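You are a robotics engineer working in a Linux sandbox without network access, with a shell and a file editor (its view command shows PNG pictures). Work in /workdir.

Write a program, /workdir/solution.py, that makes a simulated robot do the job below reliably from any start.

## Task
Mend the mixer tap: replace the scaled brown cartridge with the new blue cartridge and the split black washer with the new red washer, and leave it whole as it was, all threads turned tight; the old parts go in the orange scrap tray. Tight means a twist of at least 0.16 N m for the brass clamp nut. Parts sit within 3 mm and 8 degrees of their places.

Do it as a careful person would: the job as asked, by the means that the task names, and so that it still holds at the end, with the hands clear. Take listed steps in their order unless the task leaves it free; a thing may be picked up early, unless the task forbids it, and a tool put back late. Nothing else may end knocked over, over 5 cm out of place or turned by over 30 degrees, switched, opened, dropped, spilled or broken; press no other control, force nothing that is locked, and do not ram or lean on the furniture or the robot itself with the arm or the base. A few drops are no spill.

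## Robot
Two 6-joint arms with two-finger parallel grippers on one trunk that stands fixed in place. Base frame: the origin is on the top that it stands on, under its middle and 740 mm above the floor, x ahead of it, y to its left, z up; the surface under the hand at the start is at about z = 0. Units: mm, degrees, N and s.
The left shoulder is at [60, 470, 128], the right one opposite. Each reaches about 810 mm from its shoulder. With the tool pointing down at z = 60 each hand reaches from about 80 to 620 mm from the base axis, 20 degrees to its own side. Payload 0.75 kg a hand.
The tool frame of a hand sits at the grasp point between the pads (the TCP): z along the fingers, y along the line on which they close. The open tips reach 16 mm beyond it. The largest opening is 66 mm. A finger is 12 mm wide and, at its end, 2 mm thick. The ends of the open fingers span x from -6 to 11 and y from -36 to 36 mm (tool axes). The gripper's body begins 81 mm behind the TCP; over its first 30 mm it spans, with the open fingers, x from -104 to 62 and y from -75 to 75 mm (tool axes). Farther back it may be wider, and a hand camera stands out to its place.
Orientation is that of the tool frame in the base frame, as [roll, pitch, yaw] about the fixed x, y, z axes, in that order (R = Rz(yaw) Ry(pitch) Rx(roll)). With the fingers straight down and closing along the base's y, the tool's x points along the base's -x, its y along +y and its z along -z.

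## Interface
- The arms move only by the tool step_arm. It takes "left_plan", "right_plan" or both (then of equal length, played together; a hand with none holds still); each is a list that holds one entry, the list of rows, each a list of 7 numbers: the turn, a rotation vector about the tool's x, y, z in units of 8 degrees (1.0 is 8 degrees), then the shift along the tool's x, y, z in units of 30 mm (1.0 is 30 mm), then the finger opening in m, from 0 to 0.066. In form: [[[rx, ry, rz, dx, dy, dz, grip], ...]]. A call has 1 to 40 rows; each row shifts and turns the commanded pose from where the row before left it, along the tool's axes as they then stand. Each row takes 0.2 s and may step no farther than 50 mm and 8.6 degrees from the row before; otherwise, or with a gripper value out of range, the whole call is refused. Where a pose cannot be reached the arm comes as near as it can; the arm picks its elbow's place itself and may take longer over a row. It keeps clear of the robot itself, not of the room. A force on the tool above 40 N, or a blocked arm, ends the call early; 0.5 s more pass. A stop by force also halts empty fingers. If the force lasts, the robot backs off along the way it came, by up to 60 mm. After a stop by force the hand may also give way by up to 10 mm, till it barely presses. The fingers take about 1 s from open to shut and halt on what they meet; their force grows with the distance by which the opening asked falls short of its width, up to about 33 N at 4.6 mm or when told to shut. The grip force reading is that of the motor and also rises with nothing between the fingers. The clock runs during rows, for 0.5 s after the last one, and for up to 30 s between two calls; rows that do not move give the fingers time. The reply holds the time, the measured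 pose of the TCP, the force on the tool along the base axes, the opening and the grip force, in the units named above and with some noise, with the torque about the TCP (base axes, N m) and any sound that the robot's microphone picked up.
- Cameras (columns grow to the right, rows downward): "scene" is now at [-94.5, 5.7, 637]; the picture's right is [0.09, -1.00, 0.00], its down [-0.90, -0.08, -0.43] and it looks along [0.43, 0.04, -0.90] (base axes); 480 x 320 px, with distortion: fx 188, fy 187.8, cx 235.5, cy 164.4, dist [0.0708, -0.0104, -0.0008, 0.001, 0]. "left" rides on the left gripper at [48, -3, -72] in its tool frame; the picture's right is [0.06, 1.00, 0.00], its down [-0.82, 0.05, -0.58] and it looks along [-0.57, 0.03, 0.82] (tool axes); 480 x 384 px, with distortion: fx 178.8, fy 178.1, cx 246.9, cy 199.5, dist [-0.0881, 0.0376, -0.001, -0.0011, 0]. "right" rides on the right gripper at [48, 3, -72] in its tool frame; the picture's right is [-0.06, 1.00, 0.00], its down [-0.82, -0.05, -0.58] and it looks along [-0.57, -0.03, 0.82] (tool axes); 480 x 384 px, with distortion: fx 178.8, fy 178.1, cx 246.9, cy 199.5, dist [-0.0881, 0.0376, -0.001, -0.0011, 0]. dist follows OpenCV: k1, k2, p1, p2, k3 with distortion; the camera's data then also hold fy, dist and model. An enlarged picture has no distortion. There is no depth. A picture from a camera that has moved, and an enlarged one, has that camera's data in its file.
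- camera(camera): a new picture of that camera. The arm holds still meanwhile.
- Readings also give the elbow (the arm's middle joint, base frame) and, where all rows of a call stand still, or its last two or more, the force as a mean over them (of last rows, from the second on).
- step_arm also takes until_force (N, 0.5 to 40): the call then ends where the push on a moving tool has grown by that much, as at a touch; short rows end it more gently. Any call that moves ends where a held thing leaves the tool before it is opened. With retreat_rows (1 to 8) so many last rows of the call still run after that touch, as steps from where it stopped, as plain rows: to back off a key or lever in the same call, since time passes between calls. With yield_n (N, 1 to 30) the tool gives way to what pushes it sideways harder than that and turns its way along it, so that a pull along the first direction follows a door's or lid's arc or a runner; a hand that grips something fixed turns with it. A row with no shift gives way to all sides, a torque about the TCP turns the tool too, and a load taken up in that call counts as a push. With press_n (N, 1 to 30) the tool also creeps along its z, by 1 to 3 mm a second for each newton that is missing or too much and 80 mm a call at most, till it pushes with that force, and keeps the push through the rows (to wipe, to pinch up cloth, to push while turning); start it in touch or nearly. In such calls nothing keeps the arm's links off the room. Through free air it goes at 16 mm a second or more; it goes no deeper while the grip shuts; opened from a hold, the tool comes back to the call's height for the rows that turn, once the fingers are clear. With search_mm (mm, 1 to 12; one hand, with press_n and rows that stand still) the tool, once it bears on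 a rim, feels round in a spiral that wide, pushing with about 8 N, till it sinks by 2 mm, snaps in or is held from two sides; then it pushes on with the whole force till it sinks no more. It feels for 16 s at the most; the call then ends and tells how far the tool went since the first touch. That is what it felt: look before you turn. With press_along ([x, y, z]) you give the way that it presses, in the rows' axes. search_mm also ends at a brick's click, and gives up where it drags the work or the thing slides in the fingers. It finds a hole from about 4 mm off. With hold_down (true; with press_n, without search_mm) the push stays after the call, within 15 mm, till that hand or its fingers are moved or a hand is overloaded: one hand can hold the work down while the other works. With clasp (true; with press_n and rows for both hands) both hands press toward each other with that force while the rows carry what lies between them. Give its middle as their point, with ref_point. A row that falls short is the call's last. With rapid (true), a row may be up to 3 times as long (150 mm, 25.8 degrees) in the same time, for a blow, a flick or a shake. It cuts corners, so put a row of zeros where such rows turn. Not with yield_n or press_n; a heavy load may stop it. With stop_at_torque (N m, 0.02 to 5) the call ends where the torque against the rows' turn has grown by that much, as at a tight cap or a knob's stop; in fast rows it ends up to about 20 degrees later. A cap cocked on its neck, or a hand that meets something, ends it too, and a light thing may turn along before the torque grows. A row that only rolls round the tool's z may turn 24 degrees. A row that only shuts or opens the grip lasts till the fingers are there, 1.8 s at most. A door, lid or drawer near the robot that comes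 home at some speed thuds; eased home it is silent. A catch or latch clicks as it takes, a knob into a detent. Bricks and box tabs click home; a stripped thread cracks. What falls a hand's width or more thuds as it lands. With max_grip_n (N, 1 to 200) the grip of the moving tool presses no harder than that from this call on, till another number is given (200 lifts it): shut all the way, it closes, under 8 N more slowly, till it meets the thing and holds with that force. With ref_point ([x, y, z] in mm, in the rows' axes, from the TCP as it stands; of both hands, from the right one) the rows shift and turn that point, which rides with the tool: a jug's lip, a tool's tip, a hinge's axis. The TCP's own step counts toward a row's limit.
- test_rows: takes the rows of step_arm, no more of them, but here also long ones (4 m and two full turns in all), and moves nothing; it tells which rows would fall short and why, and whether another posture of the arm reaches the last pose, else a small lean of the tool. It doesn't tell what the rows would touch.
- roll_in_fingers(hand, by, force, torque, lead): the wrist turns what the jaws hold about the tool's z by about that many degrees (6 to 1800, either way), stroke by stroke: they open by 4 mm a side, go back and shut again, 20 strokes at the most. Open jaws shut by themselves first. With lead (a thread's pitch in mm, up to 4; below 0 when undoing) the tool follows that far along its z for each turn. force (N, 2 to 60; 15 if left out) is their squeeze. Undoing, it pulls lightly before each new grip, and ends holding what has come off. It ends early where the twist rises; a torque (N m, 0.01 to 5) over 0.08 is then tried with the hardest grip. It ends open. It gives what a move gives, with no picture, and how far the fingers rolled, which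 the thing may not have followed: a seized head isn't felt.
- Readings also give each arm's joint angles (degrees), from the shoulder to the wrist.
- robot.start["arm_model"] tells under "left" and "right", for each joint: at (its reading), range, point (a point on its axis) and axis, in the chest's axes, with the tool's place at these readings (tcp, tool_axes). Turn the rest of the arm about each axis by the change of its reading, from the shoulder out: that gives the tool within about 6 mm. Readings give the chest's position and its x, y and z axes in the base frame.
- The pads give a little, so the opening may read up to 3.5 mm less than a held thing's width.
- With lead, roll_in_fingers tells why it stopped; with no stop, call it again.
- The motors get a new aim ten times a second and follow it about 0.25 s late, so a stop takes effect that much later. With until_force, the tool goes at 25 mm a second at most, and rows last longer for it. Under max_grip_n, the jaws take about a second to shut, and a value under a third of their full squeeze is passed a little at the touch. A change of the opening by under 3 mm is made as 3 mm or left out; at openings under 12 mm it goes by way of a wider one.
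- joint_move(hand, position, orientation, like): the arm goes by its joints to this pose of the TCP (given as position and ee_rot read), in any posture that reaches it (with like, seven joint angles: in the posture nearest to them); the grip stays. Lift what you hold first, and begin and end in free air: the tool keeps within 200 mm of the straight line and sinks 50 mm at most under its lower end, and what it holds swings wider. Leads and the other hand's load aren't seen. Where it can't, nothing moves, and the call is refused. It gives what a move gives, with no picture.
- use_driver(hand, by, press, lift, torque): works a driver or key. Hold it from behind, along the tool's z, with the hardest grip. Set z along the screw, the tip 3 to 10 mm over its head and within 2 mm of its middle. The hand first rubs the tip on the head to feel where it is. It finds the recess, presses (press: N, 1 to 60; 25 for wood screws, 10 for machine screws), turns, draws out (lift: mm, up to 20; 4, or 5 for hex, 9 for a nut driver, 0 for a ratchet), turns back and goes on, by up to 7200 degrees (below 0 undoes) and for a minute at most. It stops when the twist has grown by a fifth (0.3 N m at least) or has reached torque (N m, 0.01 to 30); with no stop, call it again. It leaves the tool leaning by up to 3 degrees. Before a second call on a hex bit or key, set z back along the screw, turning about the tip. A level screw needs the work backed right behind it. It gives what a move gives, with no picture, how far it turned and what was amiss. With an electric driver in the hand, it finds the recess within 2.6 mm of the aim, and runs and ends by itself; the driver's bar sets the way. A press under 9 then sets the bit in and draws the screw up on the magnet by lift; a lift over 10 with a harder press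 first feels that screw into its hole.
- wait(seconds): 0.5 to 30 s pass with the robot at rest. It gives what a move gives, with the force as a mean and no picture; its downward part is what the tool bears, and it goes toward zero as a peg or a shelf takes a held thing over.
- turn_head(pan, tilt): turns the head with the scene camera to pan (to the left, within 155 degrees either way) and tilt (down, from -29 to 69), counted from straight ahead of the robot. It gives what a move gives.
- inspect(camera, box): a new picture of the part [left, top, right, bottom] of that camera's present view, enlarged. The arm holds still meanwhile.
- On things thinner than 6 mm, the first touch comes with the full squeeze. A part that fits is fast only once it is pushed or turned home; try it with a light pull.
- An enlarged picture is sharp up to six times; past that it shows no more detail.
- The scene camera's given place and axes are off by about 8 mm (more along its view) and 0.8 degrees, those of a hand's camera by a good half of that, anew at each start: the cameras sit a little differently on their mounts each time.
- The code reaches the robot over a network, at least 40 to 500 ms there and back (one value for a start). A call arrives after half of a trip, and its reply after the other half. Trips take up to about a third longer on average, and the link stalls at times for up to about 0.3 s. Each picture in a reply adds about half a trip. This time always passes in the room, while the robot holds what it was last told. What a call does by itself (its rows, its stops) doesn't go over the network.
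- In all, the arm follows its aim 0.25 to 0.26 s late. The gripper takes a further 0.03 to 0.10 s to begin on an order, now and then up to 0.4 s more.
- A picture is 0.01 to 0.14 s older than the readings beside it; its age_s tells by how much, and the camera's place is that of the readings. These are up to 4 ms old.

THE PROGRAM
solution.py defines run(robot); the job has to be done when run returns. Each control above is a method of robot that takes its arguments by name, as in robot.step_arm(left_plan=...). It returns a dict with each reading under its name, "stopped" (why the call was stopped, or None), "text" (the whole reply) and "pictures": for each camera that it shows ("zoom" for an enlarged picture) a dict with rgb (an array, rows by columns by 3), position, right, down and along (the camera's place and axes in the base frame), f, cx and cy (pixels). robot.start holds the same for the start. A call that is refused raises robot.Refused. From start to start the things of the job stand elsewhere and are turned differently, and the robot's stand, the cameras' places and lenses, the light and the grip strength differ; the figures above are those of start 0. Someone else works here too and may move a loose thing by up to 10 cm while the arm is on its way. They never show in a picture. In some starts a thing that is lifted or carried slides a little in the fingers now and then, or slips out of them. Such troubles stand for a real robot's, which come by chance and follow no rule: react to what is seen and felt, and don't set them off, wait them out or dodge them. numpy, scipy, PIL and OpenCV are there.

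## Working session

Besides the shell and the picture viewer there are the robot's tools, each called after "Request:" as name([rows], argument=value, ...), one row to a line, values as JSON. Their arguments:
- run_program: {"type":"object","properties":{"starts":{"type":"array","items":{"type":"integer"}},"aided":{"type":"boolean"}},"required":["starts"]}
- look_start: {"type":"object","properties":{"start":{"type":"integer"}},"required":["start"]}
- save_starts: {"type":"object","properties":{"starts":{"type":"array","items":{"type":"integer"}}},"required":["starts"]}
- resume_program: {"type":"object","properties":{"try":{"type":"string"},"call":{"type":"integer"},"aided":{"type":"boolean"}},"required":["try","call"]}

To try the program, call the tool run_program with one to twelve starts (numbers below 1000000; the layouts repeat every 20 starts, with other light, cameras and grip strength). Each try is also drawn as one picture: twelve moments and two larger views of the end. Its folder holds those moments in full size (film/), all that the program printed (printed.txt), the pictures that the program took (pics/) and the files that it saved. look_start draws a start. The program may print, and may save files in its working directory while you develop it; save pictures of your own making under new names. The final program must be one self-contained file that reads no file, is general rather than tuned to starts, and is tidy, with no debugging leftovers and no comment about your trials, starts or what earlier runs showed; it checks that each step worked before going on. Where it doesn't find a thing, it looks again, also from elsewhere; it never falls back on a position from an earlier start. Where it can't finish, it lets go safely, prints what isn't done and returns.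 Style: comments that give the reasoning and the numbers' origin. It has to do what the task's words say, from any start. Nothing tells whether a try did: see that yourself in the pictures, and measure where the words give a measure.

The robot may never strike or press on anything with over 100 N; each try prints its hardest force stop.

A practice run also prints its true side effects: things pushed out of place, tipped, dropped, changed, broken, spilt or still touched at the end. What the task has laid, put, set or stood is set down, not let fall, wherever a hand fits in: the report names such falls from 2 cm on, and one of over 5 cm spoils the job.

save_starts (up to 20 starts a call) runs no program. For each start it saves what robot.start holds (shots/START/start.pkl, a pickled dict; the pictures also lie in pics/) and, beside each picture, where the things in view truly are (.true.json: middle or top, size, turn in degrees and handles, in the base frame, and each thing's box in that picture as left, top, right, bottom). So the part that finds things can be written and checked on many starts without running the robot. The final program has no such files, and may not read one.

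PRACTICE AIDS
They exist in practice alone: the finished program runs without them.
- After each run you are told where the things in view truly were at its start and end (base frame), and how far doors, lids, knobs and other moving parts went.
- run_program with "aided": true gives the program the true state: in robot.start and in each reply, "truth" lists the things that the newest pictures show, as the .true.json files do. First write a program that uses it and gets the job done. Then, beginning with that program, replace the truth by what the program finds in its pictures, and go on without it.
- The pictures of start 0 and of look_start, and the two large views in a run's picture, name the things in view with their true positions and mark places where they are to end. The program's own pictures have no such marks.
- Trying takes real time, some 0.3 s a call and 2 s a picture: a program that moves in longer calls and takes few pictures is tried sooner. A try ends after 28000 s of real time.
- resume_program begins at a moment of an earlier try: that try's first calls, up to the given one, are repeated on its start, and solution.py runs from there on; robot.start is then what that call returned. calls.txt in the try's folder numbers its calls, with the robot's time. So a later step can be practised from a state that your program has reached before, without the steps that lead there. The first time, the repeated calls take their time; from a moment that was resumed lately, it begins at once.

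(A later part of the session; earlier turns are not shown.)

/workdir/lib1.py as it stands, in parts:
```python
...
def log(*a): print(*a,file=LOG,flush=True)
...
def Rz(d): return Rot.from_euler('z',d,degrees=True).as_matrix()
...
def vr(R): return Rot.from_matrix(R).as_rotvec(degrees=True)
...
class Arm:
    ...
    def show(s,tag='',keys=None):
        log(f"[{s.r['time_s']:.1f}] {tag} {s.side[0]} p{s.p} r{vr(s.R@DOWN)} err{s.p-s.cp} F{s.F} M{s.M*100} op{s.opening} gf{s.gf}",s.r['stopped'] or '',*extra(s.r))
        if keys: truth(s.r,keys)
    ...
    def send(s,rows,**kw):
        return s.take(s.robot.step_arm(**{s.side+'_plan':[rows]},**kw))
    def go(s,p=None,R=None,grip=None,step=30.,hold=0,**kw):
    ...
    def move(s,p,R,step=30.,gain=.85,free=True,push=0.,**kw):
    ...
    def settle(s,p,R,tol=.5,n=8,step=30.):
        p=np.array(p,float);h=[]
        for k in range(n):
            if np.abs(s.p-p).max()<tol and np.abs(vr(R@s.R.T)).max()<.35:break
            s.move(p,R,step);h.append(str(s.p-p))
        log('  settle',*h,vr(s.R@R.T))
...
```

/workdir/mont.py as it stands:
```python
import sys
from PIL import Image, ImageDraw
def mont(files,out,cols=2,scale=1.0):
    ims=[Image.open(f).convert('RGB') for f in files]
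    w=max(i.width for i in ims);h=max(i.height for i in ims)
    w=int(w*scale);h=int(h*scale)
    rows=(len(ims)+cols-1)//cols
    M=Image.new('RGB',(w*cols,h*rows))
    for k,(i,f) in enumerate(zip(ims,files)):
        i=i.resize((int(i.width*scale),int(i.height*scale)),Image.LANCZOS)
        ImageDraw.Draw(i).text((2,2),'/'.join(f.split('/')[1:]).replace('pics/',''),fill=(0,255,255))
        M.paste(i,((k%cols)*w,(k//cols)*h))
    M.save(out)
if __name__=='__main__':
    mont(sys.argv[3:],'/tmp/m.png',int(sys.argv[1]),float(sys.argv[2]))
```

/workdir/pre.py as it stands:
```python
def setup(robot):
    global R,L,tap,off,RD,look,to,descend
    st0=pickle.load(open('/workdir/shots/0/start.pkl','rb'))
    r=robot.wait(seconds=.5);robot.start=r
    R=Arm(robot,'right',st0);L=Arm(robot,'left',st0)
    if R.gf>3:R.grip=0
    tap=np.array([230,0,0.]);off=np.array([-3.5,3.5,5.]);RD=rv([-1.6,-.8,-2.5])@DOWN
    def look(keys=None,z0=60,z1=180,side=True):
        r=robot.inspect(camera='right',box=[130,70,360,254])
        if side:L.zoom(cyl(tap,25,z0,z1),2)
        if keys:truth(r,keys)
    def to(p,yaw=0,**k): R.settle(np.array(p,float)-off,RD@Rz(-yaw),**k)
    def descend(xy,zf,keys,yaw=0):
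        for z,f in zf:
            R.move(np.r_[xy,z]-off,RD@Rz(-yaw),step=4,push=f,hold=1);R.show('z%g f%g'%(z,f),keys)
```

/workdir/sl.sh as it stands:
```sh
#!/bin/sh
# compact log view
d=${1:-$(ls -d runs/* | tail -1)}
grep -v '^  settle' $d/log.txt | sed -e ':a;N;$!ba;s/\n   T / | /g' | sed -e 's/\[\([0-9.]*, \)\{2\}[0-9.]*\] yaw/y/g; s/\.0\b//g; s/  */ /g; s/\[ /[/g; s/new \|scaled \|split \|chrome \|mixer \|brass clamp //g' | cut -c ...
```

View /tmp/m.png

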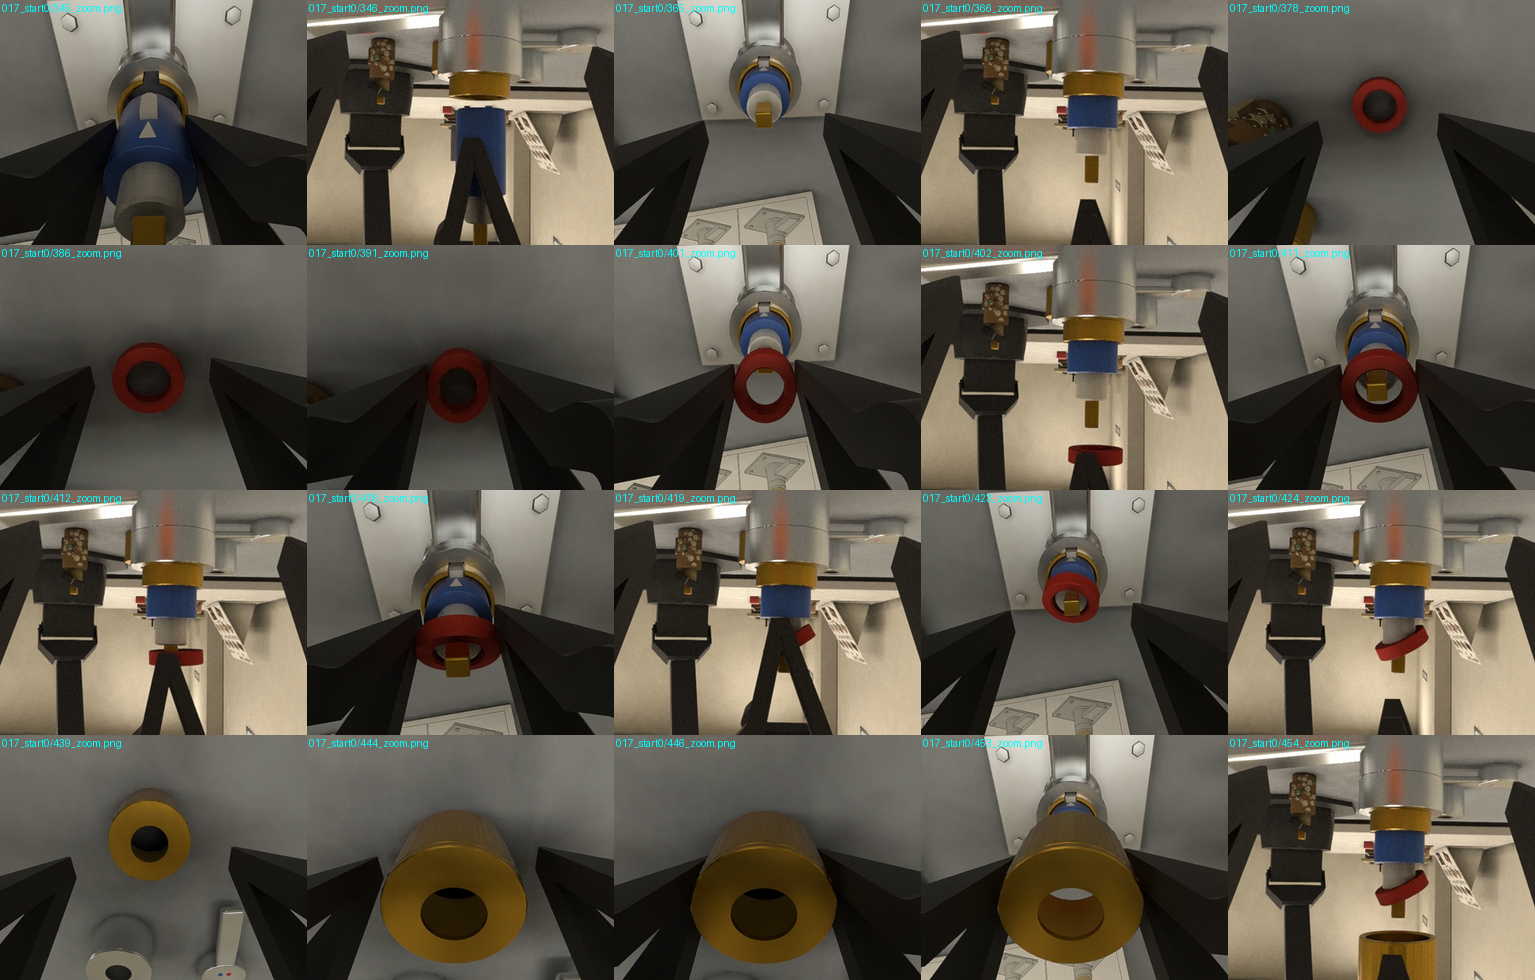

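```bash
cd /workdir && grep -n " 39[23]\.[0-9] s" runs/017_start0/calls.txt; cat > body.py <<'E'
def run(robot):
    setup(robot);K=['red']
    to([227.5,0,152],tol=.7);R.show('hover',K);look(K)
    R.go(grip=0,hold=3,max_grip_n=200);R.show('hard',K);look(K)
    descend([227.5,0],[(143,1),(138,1),(133,1),(132,5)],K);look(K)
    R.move(R.p,RD,free=False,hold=1);R.go(grip=50,hold=2);R.show('open',K)
    to([230,0,185],tol=2);look(K)
    K=['nut'];R.go(grip=66)
    to([201,-259,185],tol=4);to([201,-259,90],tol=1)
    to([201,-259,25],tol=1)
    R.go(grip=0,hold=3,max_grip_n=200);R.show('grip',K)
    R.move(R.p+[0,0,165],RD);R.show('up',K)
    to([230,0,183],tol=1);R.show('hover',K)
    to([230,0,150],tol=.7);R.show('hover',K);look(K)
    descend([230,0],[(140,1),(130,1),(122,1),(118,1),(116,3),(116,6)],K);look(K)
E
cat lib1.py pre.py body.py > solution.py
```

```text
351:351 392.4 s step_arm
352:352 393.2 s step_arm
353:353 393.3 s inspect
354:354 393.5 s inspect
```

Request:
resume_program(try="runs/017_start0", call=354, aided=true)

```text
start 0: the program ran to its end; ended at 458 s after 69 calls; force stops 0; side effects: mixer nut is still touched; picture: runs/018_start0/film.png
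truly, at the start (base frame, mm): new blue cartridge middle [202.0, -143.0, 41.0], turned 46.0 degrees; new red washer middle [108.0, -177.0, 4.0], turned 168.0 degrees; chrome shroud middle [230.0, 0.0, 108.0], turned -90.0 degrees; mixer handle middle [199.0, 0.0, 145.0], turned -90.0 degrees; scrap tray top [151.0, 247.0, 4.0], turned -124.0 degrees; leaflet middle [530.0, -131.0, 133.0], turned -79.0 degrees; orange scrap tray middle [151.0, 247.0, 13.0], turned -124.0 degrees
truly, at the end (base frame, mm): new blue cartridge middle [228.0, 0.0, 107.0], turned -90.0 degrees; new red washer middle [229.0, 0.0, 120.0], turned 176.0 degrees; brass clamp nut middle [226.0, 0.0, 117.0], turned 0.0 degrees; chrome shroud middle [301.0, -290.0, 22.0], turned -90.0 degrees; mixer handle middle [315.0, -197.0, 11.0], turned -89.0 degrees; scaled brown cartridge middle [115.0, -249.0, 41.0], turned -90.0 degrees; split black washer middle [114.0, -249.0, 64.0], turned 59.0 degrees; scrap tray top [151.0, 247.0, 4.0], turned -124.0 degrees; orange scrap tray middle [151.0, 247.0, 13.0], turned -124.0 degrees; leaflet middle [530.0, -131.0, 133.0], turned -79.0 degrees
```

```bash
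cd /workdir && ./sl.sh "" 180; d=$(ls -d runs/* | tail -1); tail -1 $d/calls.txt; python mont.py 4 0.7 $(ls $d/pics/*zoom.png | tail -12)
```

```text
[398.6] hover r p[231.4 -3.9 146.5] r[-1.6 -0.7 -2.6] err[-1.6 0.1 5.3] F[-6.1 -15 -3.4] M[33 -24 4] op30.9 gf11.5 | red washer [230, -1, 137] y 170 tilt 1 [133, 141] | red washer 
[400.4] hard r p[231.7 -4.3 146.5] r[-1.9 -0.8 -2.6] err[-1.3 -0.3 5.3] F[-5.3 -15.1 -4.2] M[42 1 -2] op30.5 gf31.8 | red washer [230, -1, 137] y 170 tilt 1 [133, 141] | red washer
[401.9] z143 f1 r p[231.6 -2.8 144.2] r[-1.2 -1 -2.6] err[2.6 0.6 3] F[5.7 15.6 7] M[-38 27 -2] op30.5 gf31.3 | red washer [230, 1, 134] y 171 tilt 1 [130, 139] 
[403.8] z138 f1 r p[231.2 -1.8 134.1] r[-1.6 -0.9 -2.6] err[2.3 1.6 9.6] F[1.2 0.9 4.3] M[-32 13 2] op30.5 gf30.8 | red washer [230, 1, 124] y 170 tilt 1 [120, 129] 
[405] z133 f1 r p[231.6 -2 131.8] r[-1.6 -0.9 -2.1] err[-0.1 2.5 0.8] F[1 2.3 -0.6] M[1 -16 0] op30.5 gf31.3 | red washer [230, 1, 122] y 171 tilt 1 [118, 126] 
[406.2] z132 f5 r p[231.7 -2.2 130.2] r[-1.4 -0.9 -2.2] err[0.6 3.2 4.5] F[4.1 13.2 7.6] M[-50 11 1] op30.5 gf31.5 | red washer [230, 1, 120] y 171 tilt 1 [116, 125] | red washer [
[409] open r p[232.1 -1.2 131.1] r[-1.8 -0.8 -2.5] err[-0.4 1 5.4] F[-5.3 -14.3 -2.9] M[36 -9 -2] op50.5 gf0.1 | red washer [230, 1, 120] y 171 tilt 1 [116, 124] | red washer [230,
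[436.9] grip r p[206.7 -262.7 23.2] r[-1.2 -1.3 -2.3] err[-2.2 -1.6 -4] F[1.2 1.8 -3.9] M[37 -10 -5] op42.7 gf32.6 | nut [201, -258, 20] y 0 tilt 0 [0, 39] 
[438.8] up r p[205.9 -263.9 184.1] r[-1.6 -1.1 -2.4] err[-0 0.5 -4.9] F[0.2 2.1 -5.8] M[17 -31 5] op42.7 gf32.4 | nut [199, -260, 181] y 0 tilt 1 [161, 201] 
[446.4] hover r p[232.8 -4.1 177.3] r[-1.6 -0.9 -2.5] err[1.1 -1.2 5.3] F[-4.7 -12.8 -5.4] M[36 -6 -2] op42.7 gf33.8 | nut [226, -1, 176] y 0 tilt 1 [156, 196] 
[449.2] hover r p[234 -3.5 144.9] r[-1.6 -0.7 -2.8] err[2 -0.2 -5.3] F[6 16.8 1.5] M[-16 -2 1] op42.7 gf32.9 | nut [228, 0, 143] y 0 tilt 1 [123, 163] | nut [227, 0, 143] y 0 tilt 
[451.6] z140 f1 r p[232.8 -4.2 133] r[-1.8 -0.9 -2.1] err[0.7 -0.6 6.5] F[1.4 1.5 4.8] M[-33 19 -4] op42.7 gf33.1 | nut [226, -1, 132] y 1 tilt 1 [112, 151] 
[453] z130 f1 r p[232.7 -3.9 122.5] r[-1.8 -0.6 -2.4] err[-1.4 0.6 6.8] F[0.7 2.6 3] M[-36 5 -4] op42.7 gf32.8 | nut [226, -1, 121] y 0 tilt 1 [101, 141] 
[454.3] z122 f1 r p[232.7 -3.4 118.7] r[-1.5 -0.8 -2.6] err[-2.3 1.6 10.8] F[2 8.2 14] M[-40 18 -7] op42.7 gf33.3 | nut [226, 0, 117] y 0 tilt 0 [98, 137] 
[455.5] z118 f1 r p[232.7 -3.5 118.7] r[-1.2 -1 -2.6] err[-2.3 1.7 15.2] F[1.7 7 15.9] M[-56 18 -7] op42.7 gf32.9 | nut [226, 0, 117] y 0 tilt 1 [98, 137] 
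[456.7] z116 f3 r p[232.7 -3.7 118.4] r[-0.8 -1.1 -2.6] err[-1.8 2.1 19.5] F[-2.8 -5.6 15.8] M[-26 -22 -7] op42.7 gf33 | nut [226, 0, 117] y 0 tilt 1 [97, 137] 
[457.7] z116 f6 r p[232.8 -3.8 118.2] r[-0.9 -1.1 -2.5] err[-1.7 0.6 20.7] F[-4.5 -13.1 14.6] M[0 -25 -7] op42.7 gf33.2 | nut [226, 0, 117] y 0 tilt 2 [97, 137] | nut [226, 0, 117]
423 458.0 s inspect
```

View /tmp/m.png

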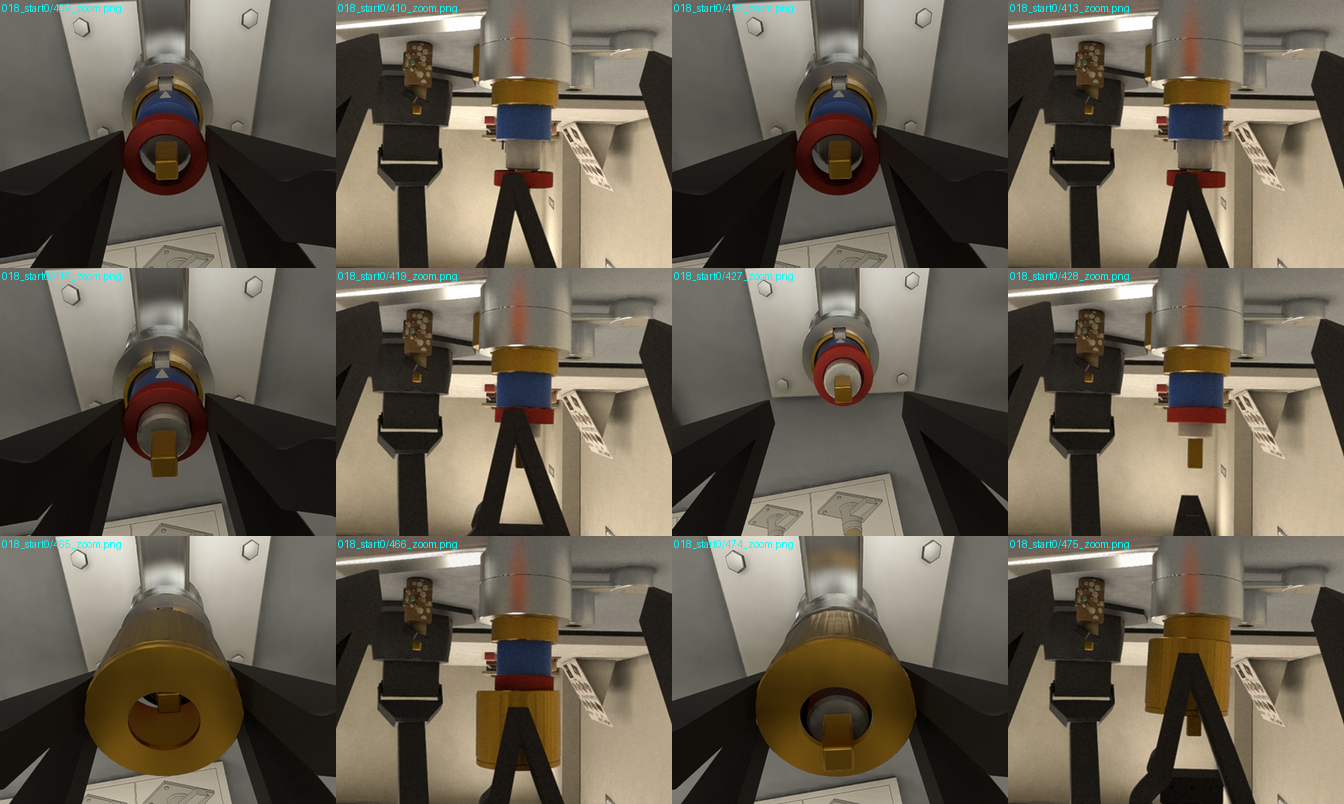

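```bash
cd /workdir && grep -h settle runs/017_start0/log.txt runs/018_start0/log.txt | sed 's/  */ /g' | awk 'length>90' | cut -c1-200; cat > body.py <<'E'
def run(robot):
    setup(robot);K=['nut']
    R.move(R.p+[0,0,14],RD)
    to([233.7,0,128],tol=.7);R.show('hover',K)
    descend([233.7,0],[(120,1),(116,2),(116,5)],K);look(K)
    def roll(a,**kw):
        n=int(np.ceil(abs(a)/15));R.send([[0,0,a/n/8,0,0,0,R.grip]]*n,**kw);R.cR=R.cR@Rz(a)
    for a in(-45,-45,45,45,45,45):
        roll(a);R.show('roll %d'%a,K)
    look(K)
    for i in range(9):
        R.move(R.p,R.R,free=False);R.go(grip=54,hold=1);R.show('open',K)
        roll(-180);R.settle(np.array([230,0,117.])-off,RD@Rz(-90),tol=1)
        R.go(grip=0,hold=2);R.show('grip',K)
        roll(180,stop_at_torque=.3);R.show('turn',K)
        if R.r['stopped']:break
    look(K)
E
cat lib1.py pre.py body.py > solution.py
```

```text
 settle [ 2.4 -0.9 1.3] [-1.4 0.3 -1.0] [ 0.3 -0.5 0.8] [ 0.1 -0.8 -1.4] [-1.4 1.3 1.0] [1.0 0.5 1.1] [-0.3 -0.5 -0.7] [-0.1 0.1 0.1]
 settle [ 0.5 -1.3 0.3] [ 0.2 -0.4 -2.0] [0.3 1.1 2.7] [-0.5 0.1 -2.2] [0.7 1.0 2.8] [-0.2 -0.9 -2.2] [-0.1 -0.1 -0.1] [ 0.1 -0.1 -0.1]
 settle [ 2.8 0.4 -4.9] [-0.5 2.9 -1.4] [ 0.3 -0.6 1.7] [-0.3 -1.2 -1.2] [-1.0 -0.7 -0.4] [0.8 0.3 2.7] [ 0.2 0.7 -0.4] [ 0.1 -0.1 0.1]
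 settle [ 0.3 -0.5 -1.3] [-1.1 -0.4 -1.1] [1.1 0.4 0.5] [-0.3 -0.8 -0.6] [ 0.9 -0.4 1.1] [ 0.3 -1.2 -1.5] [-2.5 0.2 -1.3] [0.4 1.2 1.7] [ 0.6 -0.2 -0.3]
 settle [-0.4 -0.2 0.8] [ 0.1 -1.0 -3.8] [-1.1 -1.2 1.8] [-0.8 0.1 -2.8] [ 0.5 -0.8 2.0] [ 0.5 0.8 -1.1] [-0.2 0.1 -0.1]
 settle [0.9 1.0 3.0] [-0.9 1.2 -1.3] [-0.8 -0.3 1.0] [-0.2 -0.7 -2.4] [1.5 0.6 2.7] [-0.6 -0.2 -2.6] [-0.7 0.0 0.7] [ 0.1 0.0 -0.2]
 settle [ 2.3 -0.5 -7.1] [-0.3 1.4 -4.5] [0.6 0.5 3.4] [ 0.2 -1.2 3.0] [-0.2 0.9 -0.1] [ 0.3 -0.1 0.2]
 settle [ 0.7 -0.4 2.9] [-1.5 -0.2 -3.8] [-0.3 -0.8 1.6] [ 0.8 -0.4 -1.7] [-1.2 0.4 1.6] [ 0.5 0.2 -0.8] [-0.1 0.2 -0.1]
 settle [1.7 0.1 2.9] [-0.1 0.6 -1.4] [0.3 0.0 1.8] [-0.9 -1.2 -3.6] [-0.5 -0.3 2.0] [-0.1 -0.1 -1.9] [0.2 0.9 1.0] [ 0.0 0.1 -0.7] [-0.2 0.1 -0.0]
 settle [ 0.5 1.7 -0.2] [1.7 1.1 2.5] [-1.1 -0.2 -1.7] [0.3 0.5 1.7] [-0.1 0.2 -0.7] [0.1 0.4 1.3] [-0.8 -0.7 -2.2] [ 2.0 -0.1 2.7] [ 0.4 -0.4 0.2]
 settle [-0.3 0.4 -4.8] [ 0.2 2.0 -1.8] [0.2 0.0 0.1] [0.6 0.0 2.5] [0.5 0.2 1.1] [ 0.5 -0.4 -2.8] [-0.7 -0.6 -0.7] [-0.0 -0.1 -0.0]
```

Request:
resume_program(try="runs/018_start0", call=423, aided=true)

```text
start 0: the program ran to its end; ended at 549 s after 69 calls; force stops 0; side effects: mixer nut is still touched; picture: runs/019_start0/film.png
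truly, at the start (base frame, mm): new blue cartridge middle [202.0, -143.0, 41.0], turned 46.0 degrees; new red washer middle [108.0, -177.0, 4.0], turned 168.0 degrees; chrome shroud middle [230.0, 0.0, 108.0], turned -90.0 degrees; mixer handle middle [199.0, 0.0, 145.0], turned -90.0 degrees; scrap tray top [151.0, 247.0, 4.0], turned -124.0 degrees; leaflet middle [530.0, -131.0, 133.0], turned -79.0 degrees; orange scrap tray middle [151.0, 247.0, 13.0], turned -124.0 degrees
truly, at the end (base frame, mm): new blue cartridge middle [228.0, 0.0, 107.0], turned -90.0 degrees; new red washer middle [229.0, 0.0, 120.0], turned 176.0 degrees; brass clamp nut middle [230.0, 0.0, 108.0], turned 10.0 degrees; chrome shroud middle [301.0, -290.0, 22.0], turned -90.0 degrees; mixer handle middle [315.0, -197.0, 11.0], turned -89.0 degrees; scaled brown cartridge middle [115.0, -249.0, 41.0], turned -90.0 degrees; split black washer middle [114.0, -249.0, 64.0], turned 59.0 degrees; scrap tray top [151.0, 247.0, 4.0], turned -124.0 degrees; orange scrap tray middle [151.0, 247.0, 13.0], turned -124.0 degrees; leaflet middle [530.0, -131.0, 133.0], turned -79.0 degrees
```

```bash
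cd /workdir && ./sl.sh "" 280; d=$(ls -d runs/* | tail -1); tail -1 $d/calls.txt
```

```text
[463.5] hover r p[237.7 -3.8 123.6] r[-1.4 -1 -2.5] err[1.2 -0.8 5.3] F[0.7 1.3 -0.5] M[9 -3 -1] op42.7 gf33.2 | nut [231, 0, 123] y 0 tilt 3 [102, 143] 
[465.2] z120 f1 r p[236.2 -3 115.4] r[-1.8 -1 -2.6] err[1.3 0.6 9.7] F[-1.5 -1 5.3] M[-11 66 2] op43.1 gf34.7 | nut [230, 0, 114] y -1 tilt 3 [94, 135] 
[466.4] z116 f2 r p[236.4 -3.4 113.7] r[-1.7 -0.9 -2.7] err[-1 1.7 13.4] F[1.9 9 14] M[-71 17 -6] op42.8 gf33 | nut [230, 0, 112] y -1 tilt 0 [93, 132] 
[467.6] z116 f5 r p[236.4 -3.5 113.6] r[-1.5 -0.7 -2.8] err[-0.9 2.7 17.4] F[-0.5 0.3 11.6] M[-53 -17 -5] op42.8 gf33.2 | nut [230, 0, 112] y -1 tilt 0 [93, 132] | nut [230, 0, 112] y -1 tilt 0 [93, 132] 
[469.7] roll -45 r p[233.4 -3.9 109.7] r[-1.9 0.5 38.1] err[-3.9 2.3 13.5] F[-2.4 0.1 10.8] M[8 -26 -73] op43.7 gf31 | nut [230, 0, 112] y 2 tilt 0 [93, 132] 
[471.4] roll -45 r p[233.5 -9.4 107.5] r[-2.5 2.6 83.2] err[-3.8 -3.2 11.3] F[-9.5 -20.6 6.7] M[24 -41 -76] op42.5 gf31.9 | nut [230, 0, 112] y 2 tilt 0 [93, 132] 
[472.6] roll 45 r p[229.9 -8 106.7] r[-3 1.7 43.4] err[-7.4 -1.8 10.5] F[-5.7 -10.4 8.5] M[-25 30 4] op42.5 gf32.4 | nut [230, 0, 112] y -37 tilt 0 [93, 132] 
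[474] roll 45 r p[227.9 -4 106.3] r[-2.4 0.3 -1.3] err[-9.4 2.2 10.1] F[-1.9 1 9] M[-28 12 2] op42.5 gf32.6 | nut [230, 0, 112] y -82 tilt 0 [93, 132] 
[475.2] roll 45 r p[228.9 -0.1 105.9] r[-1.3 -0.7 -45.8] err[-8.4 6.1 9.7] F[-2.7 0 0.1] M[-46 48 8] op42.5 gf32.3 | nut [230, 0, 112] y -126 tilt 0 [92, 131] 
[476.4] roll 45 r p[232.9 2 105.8] r[-0.2 -1.1 -91.1] err[-4.4 8.2 9.6] F[4.2 14 3] M[-16 19 6] op42.4 gf32.4 | nut [230, 0, 112] y -171 tilt 0 [92, 131] | nut [230, 0, 112] y -171 tilt 0 [92, 131] 
[478.8] open r p[232.9 0.9 104.6] r[-0.6 -1.5 -91.4] err[-1.4 1.9 7] F[0.1 1.1 1.1] M[-9 18 -1] op54.4 gf0.1 | nut [230, 0, 112] y -170 tilt 0 [92, 131] 
[484.6] grip r p[233.7 -4.9 111.1] r[-1.9 0.9 87.2] err[-0.8 1.5 -5.7] F[5.7 16.8 -0.5] M[-35 12 -2] op43.4 gf32.8 | nut [230, 0, 112] y -171 tilt 0 [92, 131] 
[487.6] turn r p[233.2 -2.2 111] r[-0.3 -1.7 -92.3] err[-1.3 4.2 -5.8] F[5.5 13.3 -2.8] M[-20 36 7] op43.1 gf32.3 | nut [230, 0, 111] y 8 tilt 0 [92, 130] 
[489.7] open r p[233.3 -2.1 111.3] r[-0.2 -1.7 -92.4] err[-1.5 1.3 -5.4] F[1.2 4.4 -4.6] M[33 -5 -3] op54.1 gf0 | nut [230, 0, 111] y 8 tilt 0 [92, 130] 
[496.6] grip r p[233.5 -5.2 110.9] r[-2.2 0.8 87.6] err[-1.1 0.8 -5.7] F[5.3 14.4 -0] M[-36 23 -2] op43.1 gf32.9 | nut [230, 0, 111] y 7 tilt 0 [92, 130] 
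[499.6] turn r p[233.1 -2.5 110.3] r[-0.3 -1.6 -91.7] err[-1.5 3.5 -6.3] F[0.6 4.1 -2.5] M[-10 27 10] op42.9 gf32.2 | nut [230, 0, 110] y -174 tilt 0 [91, 130] 
[501.7] open r p[233.2 -2.5 110.5] r[-0.3 -1.6 -92.1] err[-1.8 0.6 -6] F[4.2 11.9 -0.4] M[-27 19 -4] op53.9 gf0 | nut [230, 0, 110] y -174 tilt 0 [91, 130] 
[507.8] grip r p[233.4 -2.7 112.7] r[-2 0.7 87.6] err[-1.7 0.5 5.1] F[-4.3 -12.6 -0.8] M[38 -1 6] op43.1 gf32.7 | nut [230, 0, 110] y -174 tilt 0 [91, 130] 
[510.8] turn r p[233.5 -4.3 111.8] r[-1.5 -2.2 -91.7] err[-1.6 -1.1 4.2] F[-6.4 -17.6 -0.5] M[39 -3 6] op42.9 gf31.9 | nut [230, 0, 109] y 5 tilt 0 [90, 129] 
[512.8] open r p[233.6 -4 112.2] r[-1.4 -2.1 -91.8] err[-0.8 1.2 4] F[-4.6 -12.9 -3.4] M[39 -9 0] op53.9 gf0 | nut [230, 0, 109] y 5 tilt 0 [90, 129] 
[520] grip r p[233.4 -3.6 112.2] r[-2 0.5 87.6] err[1.1 -0.1 -4.9] F[6.5 16.4 -0.7] M[-34 26 -7] op42.8 gf32.4 | nut [230, 0, 109] y 4 tilt 0 [90, 129] 
[523] turn r p[233.1 -4.2 111.6] r[-0.6 -2.1 -91.5] err[0.8 -0.7 -5.5] F[6.3 13 0.3] M[-45 -4 5] op42.8 gf32.9 | nut [230, 0, 109] y -175 tilt 0 [89, 128] 
[525] open r p[233.4 -3.5 113.1] r[-0.2 -1.9 -91.6] err[1.1 -0 -4] F[6.1 17.8 0.1] M[-40 -1 2] op53.8 gf0.1 | nut [230, 0, 109] y -175 tilt 0 [89, 128] 
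[534.9] grip r p[233.4 -3.5 111.7] r[-1.7 0.5 87.8] err[3.1 0.2 -4.7] F[6.7 17 -0.5] M[-47 -15 -6] op42.8 gf33.4 | nut [230, 0, 109] y -176 tilt 0 [89, 128] 
[538] turn r p[233.1 -3.4 111.3] r[-0.5 -1.9 -89.7] err[2.8 0.3 -5.1] F[-2.4 -8.9 -8.6] M[14 -29 38] op42.7 gf33 | nut [230, 0, 108] y 6 tilt 0 [89, 127] 
[540.1] open r p[232.3 -4.3 111.6] r[-0.9 -1.8 -89.7] err[1.7 -0.6 -4.8] F[1.1 2.9 -5.4] M[19 -20 1] op53.7 gf0.1 | nut [230, 0, 108] y 6 tilt 0 [89, 127] 
[547.2] grip r p[233.6 -3.5 111.6] r[-1.9 0.6 87.4] err[1.4 -2.2 -7] F[3.8 9.6 -1.4] M[-39 4 1] op43.1 gf33.1 | nut [230, 0, 108] y 6 tilt 0 [89, 127] 
[548.3] turn r p[232.5 -7.6 111.7] r[-2.7 1.5 76.1] err[0.3 -6.3 -6.9] F[-0.9 -2.5 4.7] M[-7 -9 -26] op42.9 gf32 stopped in row 3 (right hand): the torque grew by the amount asked; the commanded pose is now the measured one stopped in row 3 (right hand): the torque grew by the am
492 548.6 s inspect
```

```bash
cd /workdir && python - <<'E'
s=open('lib1.py').read()
s=s.replace("if np.abs(s.p-p).max()<tol and np.abs(vr(R@s.R.T)).max()<.35:break","if np.abs((s.p-p)*[1,1,.4]).max()<tol and np.abs(vr(R@s.R.T)).max()<.45:break")
s=s.replace("s.move(p,R,step);h.append","s.move(p,R,step,gain=.85 if k==0 else .55);h.append")
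open('lib1.py','w').write(s)
E
cat > body.py <<'E'
def run(robot):
    setup(robot);K=['nut']
    def roll(a,**kw):
        n=int(np.ceil(abs(a)/15));R.send([[0,0,a/n/8,0,0,0,R.grip]]*n+[[0,0,0,0,0,0,R.grip]]*2,**kw);R.cR=R.cR@Rz(a)
    for a in[2]*9+[5]*3:
        roll(a);R.show('roll %d'%a,K)
    R.go(grip=60,hold=2);R.show('open',K)
    to([230,0,185],tol=2);look(K)
    K=['shroud'];R.go(grip=66)
    to([301,-290,185],tol=4);to([301,-290,90],tol=1);look(K,side=False)
    to([301,-290,28],tol=.7);look(K,side=False)
    R.go(grip=0,hold=3,max_grip_n=200);R.show('grip',K);look(K,side=False)
    R.move(R.p+[0,0,160],RD);R.show('up',K)
    to([230,0,183],tol=1);R.show('hover',K);look(K)
    c=[t for t in R.r['truth'] if 'shroud' in t['name']][0]['centre'];xy=(R.p+off)[:2]+tap[:2]-c[:2]
    to([*xy,160],tol=.7);R.show('hover',K);look(K)
    descend(xy,[(150,1),(138,1),(125,1),(118,2),(114,4),(114,8),(114,12),(114,18),(114,24)],K);look(K)
    R.move(R.p,RD,free=False,hold=1);R.go(grip=66,hold=2);R.show('open',K)
    to([230,0,185],tol=2);look(K)
    K=['handle']
    to([346,-197,185],tol=4);to([346,-197,90],tol=1);look(K,side=False)
    to([346,-197,19],tol=.7);look(K,side=False)
    R.go(grip=0,hold=3,max_grip_n=200);R.show('grip',K);look(K,side=False)
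    R.move(R.p+[0,0,165],RD);R.show('up',K)
    to([230,0,175],tol=1);R.show('hover',K);look(K)
E
cat lib1.py pre.py body.py > solution.py
```

```text
(no output)
```

Request:
resume_program(try="runs/019_start0", call=492, aided=true)

```text
start 0: the program ran to its end; ended at 634 s after 84 calls; force stops 0; side effects: mixer lever is still touched; picture: runs/020_start0/film.png
truly, at the start (base frame, mm): new blue cartridge middle [202.0, -143.0, 41.0], turned 46.0 degrees; new red washer middle [108.0, -177.0, 4.0], turned 168.0 degrees; chrome shroud middle [230.0, 0.0, 108.0], turned -90.0 degrees; mixer handle middle [199.0, 0.0, 145.0], turned -90.0 degrees; scrap tray top [151.0, 247.0, 4.0], turned -124.0 degrees; leaflet middle [530.0, -131.0, 133.0], turned -79.0 degrees; orange scrap tray middle [151.0, 247.0, 13.0], turned -124.0 degrees
truly, at the end (base frame, mm): new blue cartridge middle [228.0, 0.0, 107.0], turned -90.0 degrees; brass clamp nut middle [230.0, 0.0, 108.0], turned -1.0 degrees; chrome shroud middle [230.0, 0.0, 108.0], turned -89.0 degrees; mixer handle middle [198.0, -2.0, 170.0], turned -88.0 degrees; scaled brown cartridge middle [115.0, -249.0, 41.0], turned -90.0 degrees; split black washer middle [114.0, -249.0, 64.0], turned 59.0 degrees; scrap tray top [151.0, 247.0, 4.0], turned -124.0 degrees; orange scrap tray middle [151.0, 247.0, 13.0], turned -124.0 degrees; leaflet middle [530.0, -131.0, 133.0], turned -79.0 degrees
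```

```bash
cd /workdir && ./sl.sh "" 190; d=$(ls -d runs/* | tail -1); tail -1 $d/calls.txt;python mont.py 5 0.64 $(ls $d/pics/*zoom.png | tail -20)
```

```text
[551] roll 2 r p[232.4 -7.7 111.7] r[-2.7 1.5 76.2] err[0 0 0] F[-1.3 -2.5 6] M[-52 7 -3] op42.9 gf32.1 | nut [230, 0, 108] y 10 tilt 0 [89, 127] 
[552.2] roll 2 r p[232.3 -7.7 111.7] r[-2.7 1.5 76.1] err[-0.1 0 0] F[-1.1 -3.5 5.8] M[-48 9 25] op42.9 gf33.3 | nut [230, 0, 108] y 10 tilt 0 [89, 127] 
[553.5] roll 2 r p[232.2 -7.6 111.7] r[-2.6 1.4 74] err[-0.2 0.1 0] F[-1.4 -4.4 5.2] M[-40 12 34] op42.9 gf32.9 | nut [230, 0, 108] y 7 tilt 0 [89, 127] 
[554.7] roll 2 r p[232.1 -7.6 111.7] r[-2.7 1.3 72.2] err[-0.3 0.1 0] F[-1.5 -4.7 5.4] M[-35 4 35] op42.9 gf32.4 | nut [230, 0, 108] y 6 tilt 0 [89, 127] 
[555.9] roll 2 r p[231.9 -7.6 111.7] r[-2.6 1.3 70.5] err[-0.5 0.1 0] F[1.1 1.9 8] M[-52 8 31] op42.9 gf32.3 | nut [230, 0, 108] y 4 tilt 0 [89, 127] 
[557.1] roll 2 r p[232 -7.6 112] r[-2.6 1.2 68.2] err[-0.4 0.1 0.3] F[-4.2 -12.6 0.6] M[20 9 37] op42.9 gf32.5 | nut [230, 0, 108] y 2 tilt 0 [89, 127] 
[558.3] roll 2 r p[231.8 -7.6 112] r[-2.7 1.2 66.3] err[-0.6 0.1 0.3] F[-4.7 -13.4 0.3] M[30 10 34] op42.9 gf32.3 | nut [230, 0, 108] y 0 tilt 0 [89, 127] 
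[559.5] roll 2 r p[231.7 -7.5 111.9] r[-2.6 1.1 65] err[-0.7 0.2 0.2] F[1.4 2.6 8.1] M[-41 14 48] op42.9 gf31.9 | nut [230, 0, 108] y -1 tilt 0 [89, 127] 
[560.8] roll 2 r p[231.3 -7.8 111.6] r[-2.7 1.2 63.3] err[-1.1 -0.1 -0.1] F[0.1 -1.2 6.8] M[-43 20 51] op42.7 gf31.5 | nut [230, 0, 108] y -1 tilt 0 [89, 127] 
[562] roll 5 r p[231.4 -7 111.6] r[-2.6 0.6 56.6] err[-1 0.7 -0.1] F[-0.7 -2.3 4.2] M[-42 27 20] op42.6 gf31.4 | nut [230, 0, 108] y -1 tilt 0 [89, 127] 
[563.2] roll 5 r p[232 -6.1 111.7] r[-2.4 0.3 53.1] err[-0.4 1.6 0] F[-1.1 -5 0.7] M[-21 18 44] op42.7 gf32 | nut [230, 0, 108] y -1 tilt 0 [89, 127] 
[564.5] roll 5 r p[232.4 -5.2 111.7] r[-2.3 -0 49.3] err[0 2.5 0] F[-1.6 -6.9 1.1] M[30 -20 66] op43 gf33 | nut [230, 0, 108] y -1 tilt 0 [89, 127] 
[565.9] open r p[232.6 -4.3 112.6] r[-2 -0.2 45.6] err[0.2 3.4 0.9] F[-3.9 -10.9 -2.6] M[3 -14 6] op60 gf0 | nut [230, 0, 108] y -1 tilt 0 [89, 127] | nut [230, 0, 108] y -1 tilt 0 [89, 127]
[582.3] grip r p[304 -294.2 23.4] r[-1.3 -1 -2.3] err[-1.1 1.1 -3.1] F[6.3 4.8 -0.8] M[-22 20 3] op50 gf32.6 | shroud [301, -291, 22] y -89 tilt 0 [0, 45] | shroud [301, -291, 22] y -89 tilt
[584.3] up r p[301.3 -295.9 181.5] r[-1.6 -0.8 -2.4] err[1.2 -1.1 -5.5] F[0.9 2 -7] M[9 -30 -2] op50 gf32.8 | shroud [298, -293, 181] y -89 tilt 0 [158, 203] 
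[589.6] hover r p[232.6 -2.8 179.4] r[-1.5 -0.9 -2.2] err[2.5 -0 -5.3] F[8.1 20.3 4.5] M[-29 18 -1] op50 gf32.9 | shroud [228, 0, 181] y -89 tilt 1 [158, 204] | shroud [227, 0, 181] y -88 ti
[591] hover r p[234.9 -3.1 155.4] r[-1.4 -0.9 -2.9] err[-1.2 0.4 8.3] F[1.4 2.8 4.1] M[-28 19 3] op50 gf32.7 | shroud [230, 0, 157] y -89 tilt 1 [134, 180] | shroud [230, 0, 156] y -89 tilt 
[592.9] z150 f1 r p[235.1 -3.6 146.2] r[-1.6 -0.7 -2.4] err[2.5 -1.2 10.8] F[0.6 1.4 4.4] M[-40 2 1] op50 gf32.7 | shroud [230, 0, 148] y -89 tilt 1 [125, 171] 
[594.4] z138 f1 r p[235.1 -3.4 133.2] r[-1.8 -0.8 -2.5] err[1.9 -0.5 9.8] F[0.9 0.7 4.3] M[-34 23 3] op50 gf33 | shroud [230, 0, 135] y -89 tilt 1 [112, 158] 
[596] z125 f1 r p[235 -3.8 120.5] r[-1.9 -0.9 -2.5] err[2 -0.7 10] F[0.9 1.1 3.1] M[-29 20 -1] op50 gf32.6 | shroud [230, 0, 122] y -89 tilt 1 [99, 145] 
[597.4] z118 f2 r p[235.2 -3.6 111.6] r[-2.1 -0.8 -2.6] err[3.2 -0.3 9.5] F[-1.4 -4.2 1.6] M[-28 2 0] op50 gf32.8 | shroud [230, 0, 113] y -89 tilt 1 [90, 136] 
[598.6] z114 f4 r p[235.4 -3.7 109.3] r[-2 -0.8 -2.5] err[3.8 -0.4 1.3] F[3.2 4.1 0] M[2 -8 -3] op50 gf32.6 | shroud [230, 0, 111] y -89 tilt 1 [88, 134] 
[599.9] z114 f8 r p[235.2 -4.1 108.1] r[-1.8 -0.9 -2.4] err[4.1 0.5 5.3] F[3.3 10.2 4.5] M[16 -28 -2] op50 gf32.7 | shroud [230, 0, 110] y -89 tilt 1 [87, 133] 
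[601.5] z114 f12 r p[235.4 -3.7 107.7] r[-1.7 -0.7 -2.7] err[4.9 0.5 19] F[-2.9 -10.2 10.1] M[25 -21 1] op50 gf32.5 | shroud [230, 0, 109] y -89 tilt 1 [87, 132] 
[602.5] z114 f18 r p[235.3 -3.8 107.8] r[-1.6 -0.7 -2.7] err[6 1.3 15.5] F[6.2 11.1 14.1] M[-34 -12 0] op50 gf32.8 | shroud [230, 0, 109] y -89 tilt 1 [87, 132] 
[604.5] z114 f24 r p[235.8 -3.9 106.7] r[-1.9 -0.4 -2.7] err[7.4 6.4 34.3] F[-2.5 -10.3 19.8] M[59 0 3] op50 gf32.3 heard: snap | shroud [230, 0, 108] y -89 tilt 0 [86, 131] | shroud [230, 0
[607.5] open r p[234.8 -4.3 105.4] r[-1.7 -0.9 -2.6] err[0.3 -0.5 -5.6] F[7 18.8 0.7] M[-31 20 0] op66 gf0 | shroud [230, 0, 108] y -89 tilt 0 [86, 131] | shroud [230, 0, 108] y -89 tilt 0 [
[625.7] grip r p[348.6 -201.5 15.3] r[-1.8 -0.6 -4] err[2.6 0.5 6.5] F[3 0.7 15.3] M[34 20 -2] op42.8 gf32.8 | handle [315, -198, 11] y -90 tilt 0 [0, 21] | handle [315, -198, 11] y -90 tilt
[627.6] up r p[344.7 -202.4 169.8] r[-2.9 0.8 -3.7] err[0.6 -0.3 -6.7] F[1.6 2.4 -6.6] M[13 -29 3] op42.8 gf33.1 | handle [311, -200, 166] y -89 tilt 2 [154, 178] 
[633.2] hover r p[233.6 -4.1 171.8] r[-1.4 -0.7 -2.2] err[1.5 -1.2 4.4] F[-4.6 -13.8 -6.8] M[32 -19 -1] op42.8 gf32.9 | handle [198, -2, 170] y -88 tilt 1 [158, 181] | handle [198, -2, 170] 
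576 633.5 s inspect
```

View /tmp/m.png

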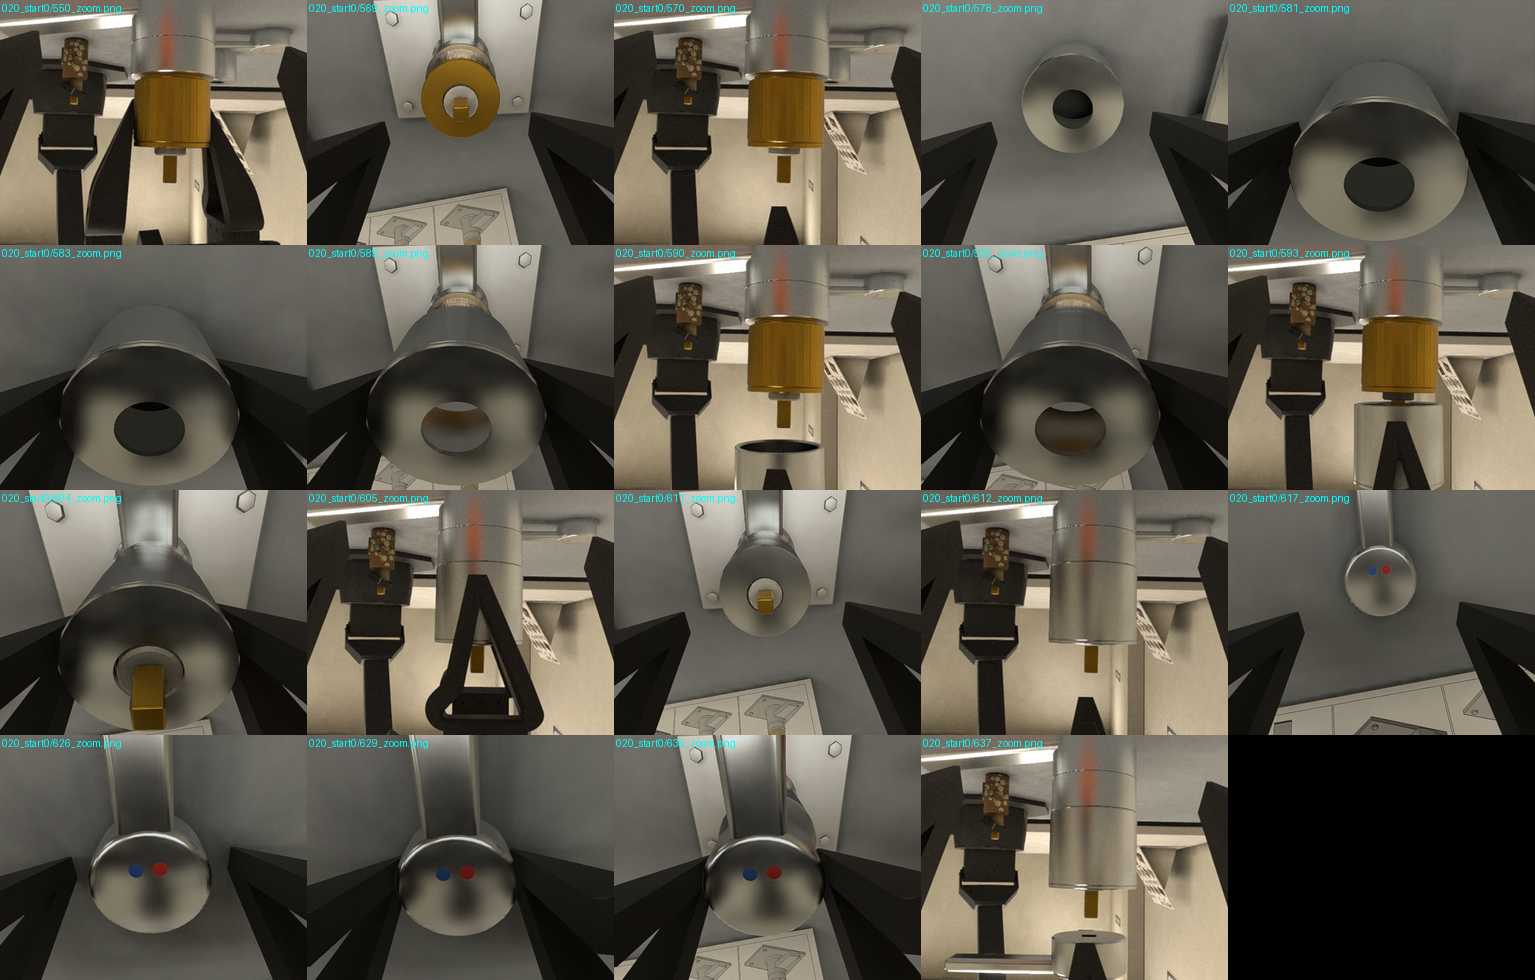

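```bash
cd /workdir && cat > body.py <<'E'
def run(robot):
    setup(robot);K=['handle']
    # truth centre is 30.5 from the hub towards -x
    x0,y0=231.5,1.0
    for dx,dy,yaw in [(2.5,0,-2),(0,2.5,-2),(-1.5,0,-2),(0,0,10),(1.2,-1.2,3),(0,0,-2)]:
        log('=====',dx,dy,yaw)
        to([x0+dx,y0+dy,175],yaw,tol=2);to([x0+dx,y0+dy,169],yaw,tol=.6);R.show('hover',K)
        descend([x0+dx,y0+dy],[(163,2),(159,3)],K,yaw)
        if (dx,dy,yaw)!=(0,0,-2):R.move(R.p+[0,0,18],R.R)
    descend([x0,y0],[(153,4),(152,8),(152,14),(152,20),(152,26)],K,-2);look(K)
    R.move(R.p,R.R,free=False,hold=1);R.go(grip=66,hold=2);R.show('open',K)
    to([230,0,190],tol=2);look(K)
E
cat lib1.py pre.py body.py > solution.py
```

```text
(no output)
```

Request:
resume_program(try="runs/020_start0", call=576, aided=true)

```text
start 0: the program ran to its end; ended at 695 s after 60 calls; force stops 0; side effects: none; picture: runs/021_start0/film.png
truly, at the start (base frame, mm): new blue cartridge middle [202.0, -143.0, 41.0], turned 46.0 degrees; new red washer middle [108.0, -177.0, 4.0], turned 168.0 degrees; chrome shroud middle [230.0, 0.0, 108.0], turned -90.0 degrees; mixer handle middle [199.0, 0.0, 145.0], turned -90.0 degrees; scrap tray top [151.0, 247.0, 4.0], turned -124.0 degrees; leaflet middle [530.0, -131.0, 133.0], turned -79.0 degrees; orange scrap tray middle [151.0, 247.0, 13.0], turned -124.0 degrees
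truly, at the end (base frame, mm): new blue cartridge middle [229.0, 0.0, 107.0], turned -90.0 degrees; brass clamp nut middle [230.0, 0.0, 108.0], turned -1.0 degrees; chrome shroud middle [230.0, 0.0, 108.0], turned -89.0 degrees; mixer handle middle [199.0, 0.0, 145.0], turned -90.0 degrees; scaled brown cartridge middle [115.0, -249.0, 41.0], turned -90.0 degrees; split black washer middle [114.0, -249.0, 64.0], turned 59.0 degrees; scrap tray top [151.0, 247.0, 4.0], turned -124.0 degrees; orange scrap tray middle [151.0, 247.0, 13.0], turned -124.0 degrees; leaflet middle [530.0, -131.0, 133.0], turned -79.0 degrees
```

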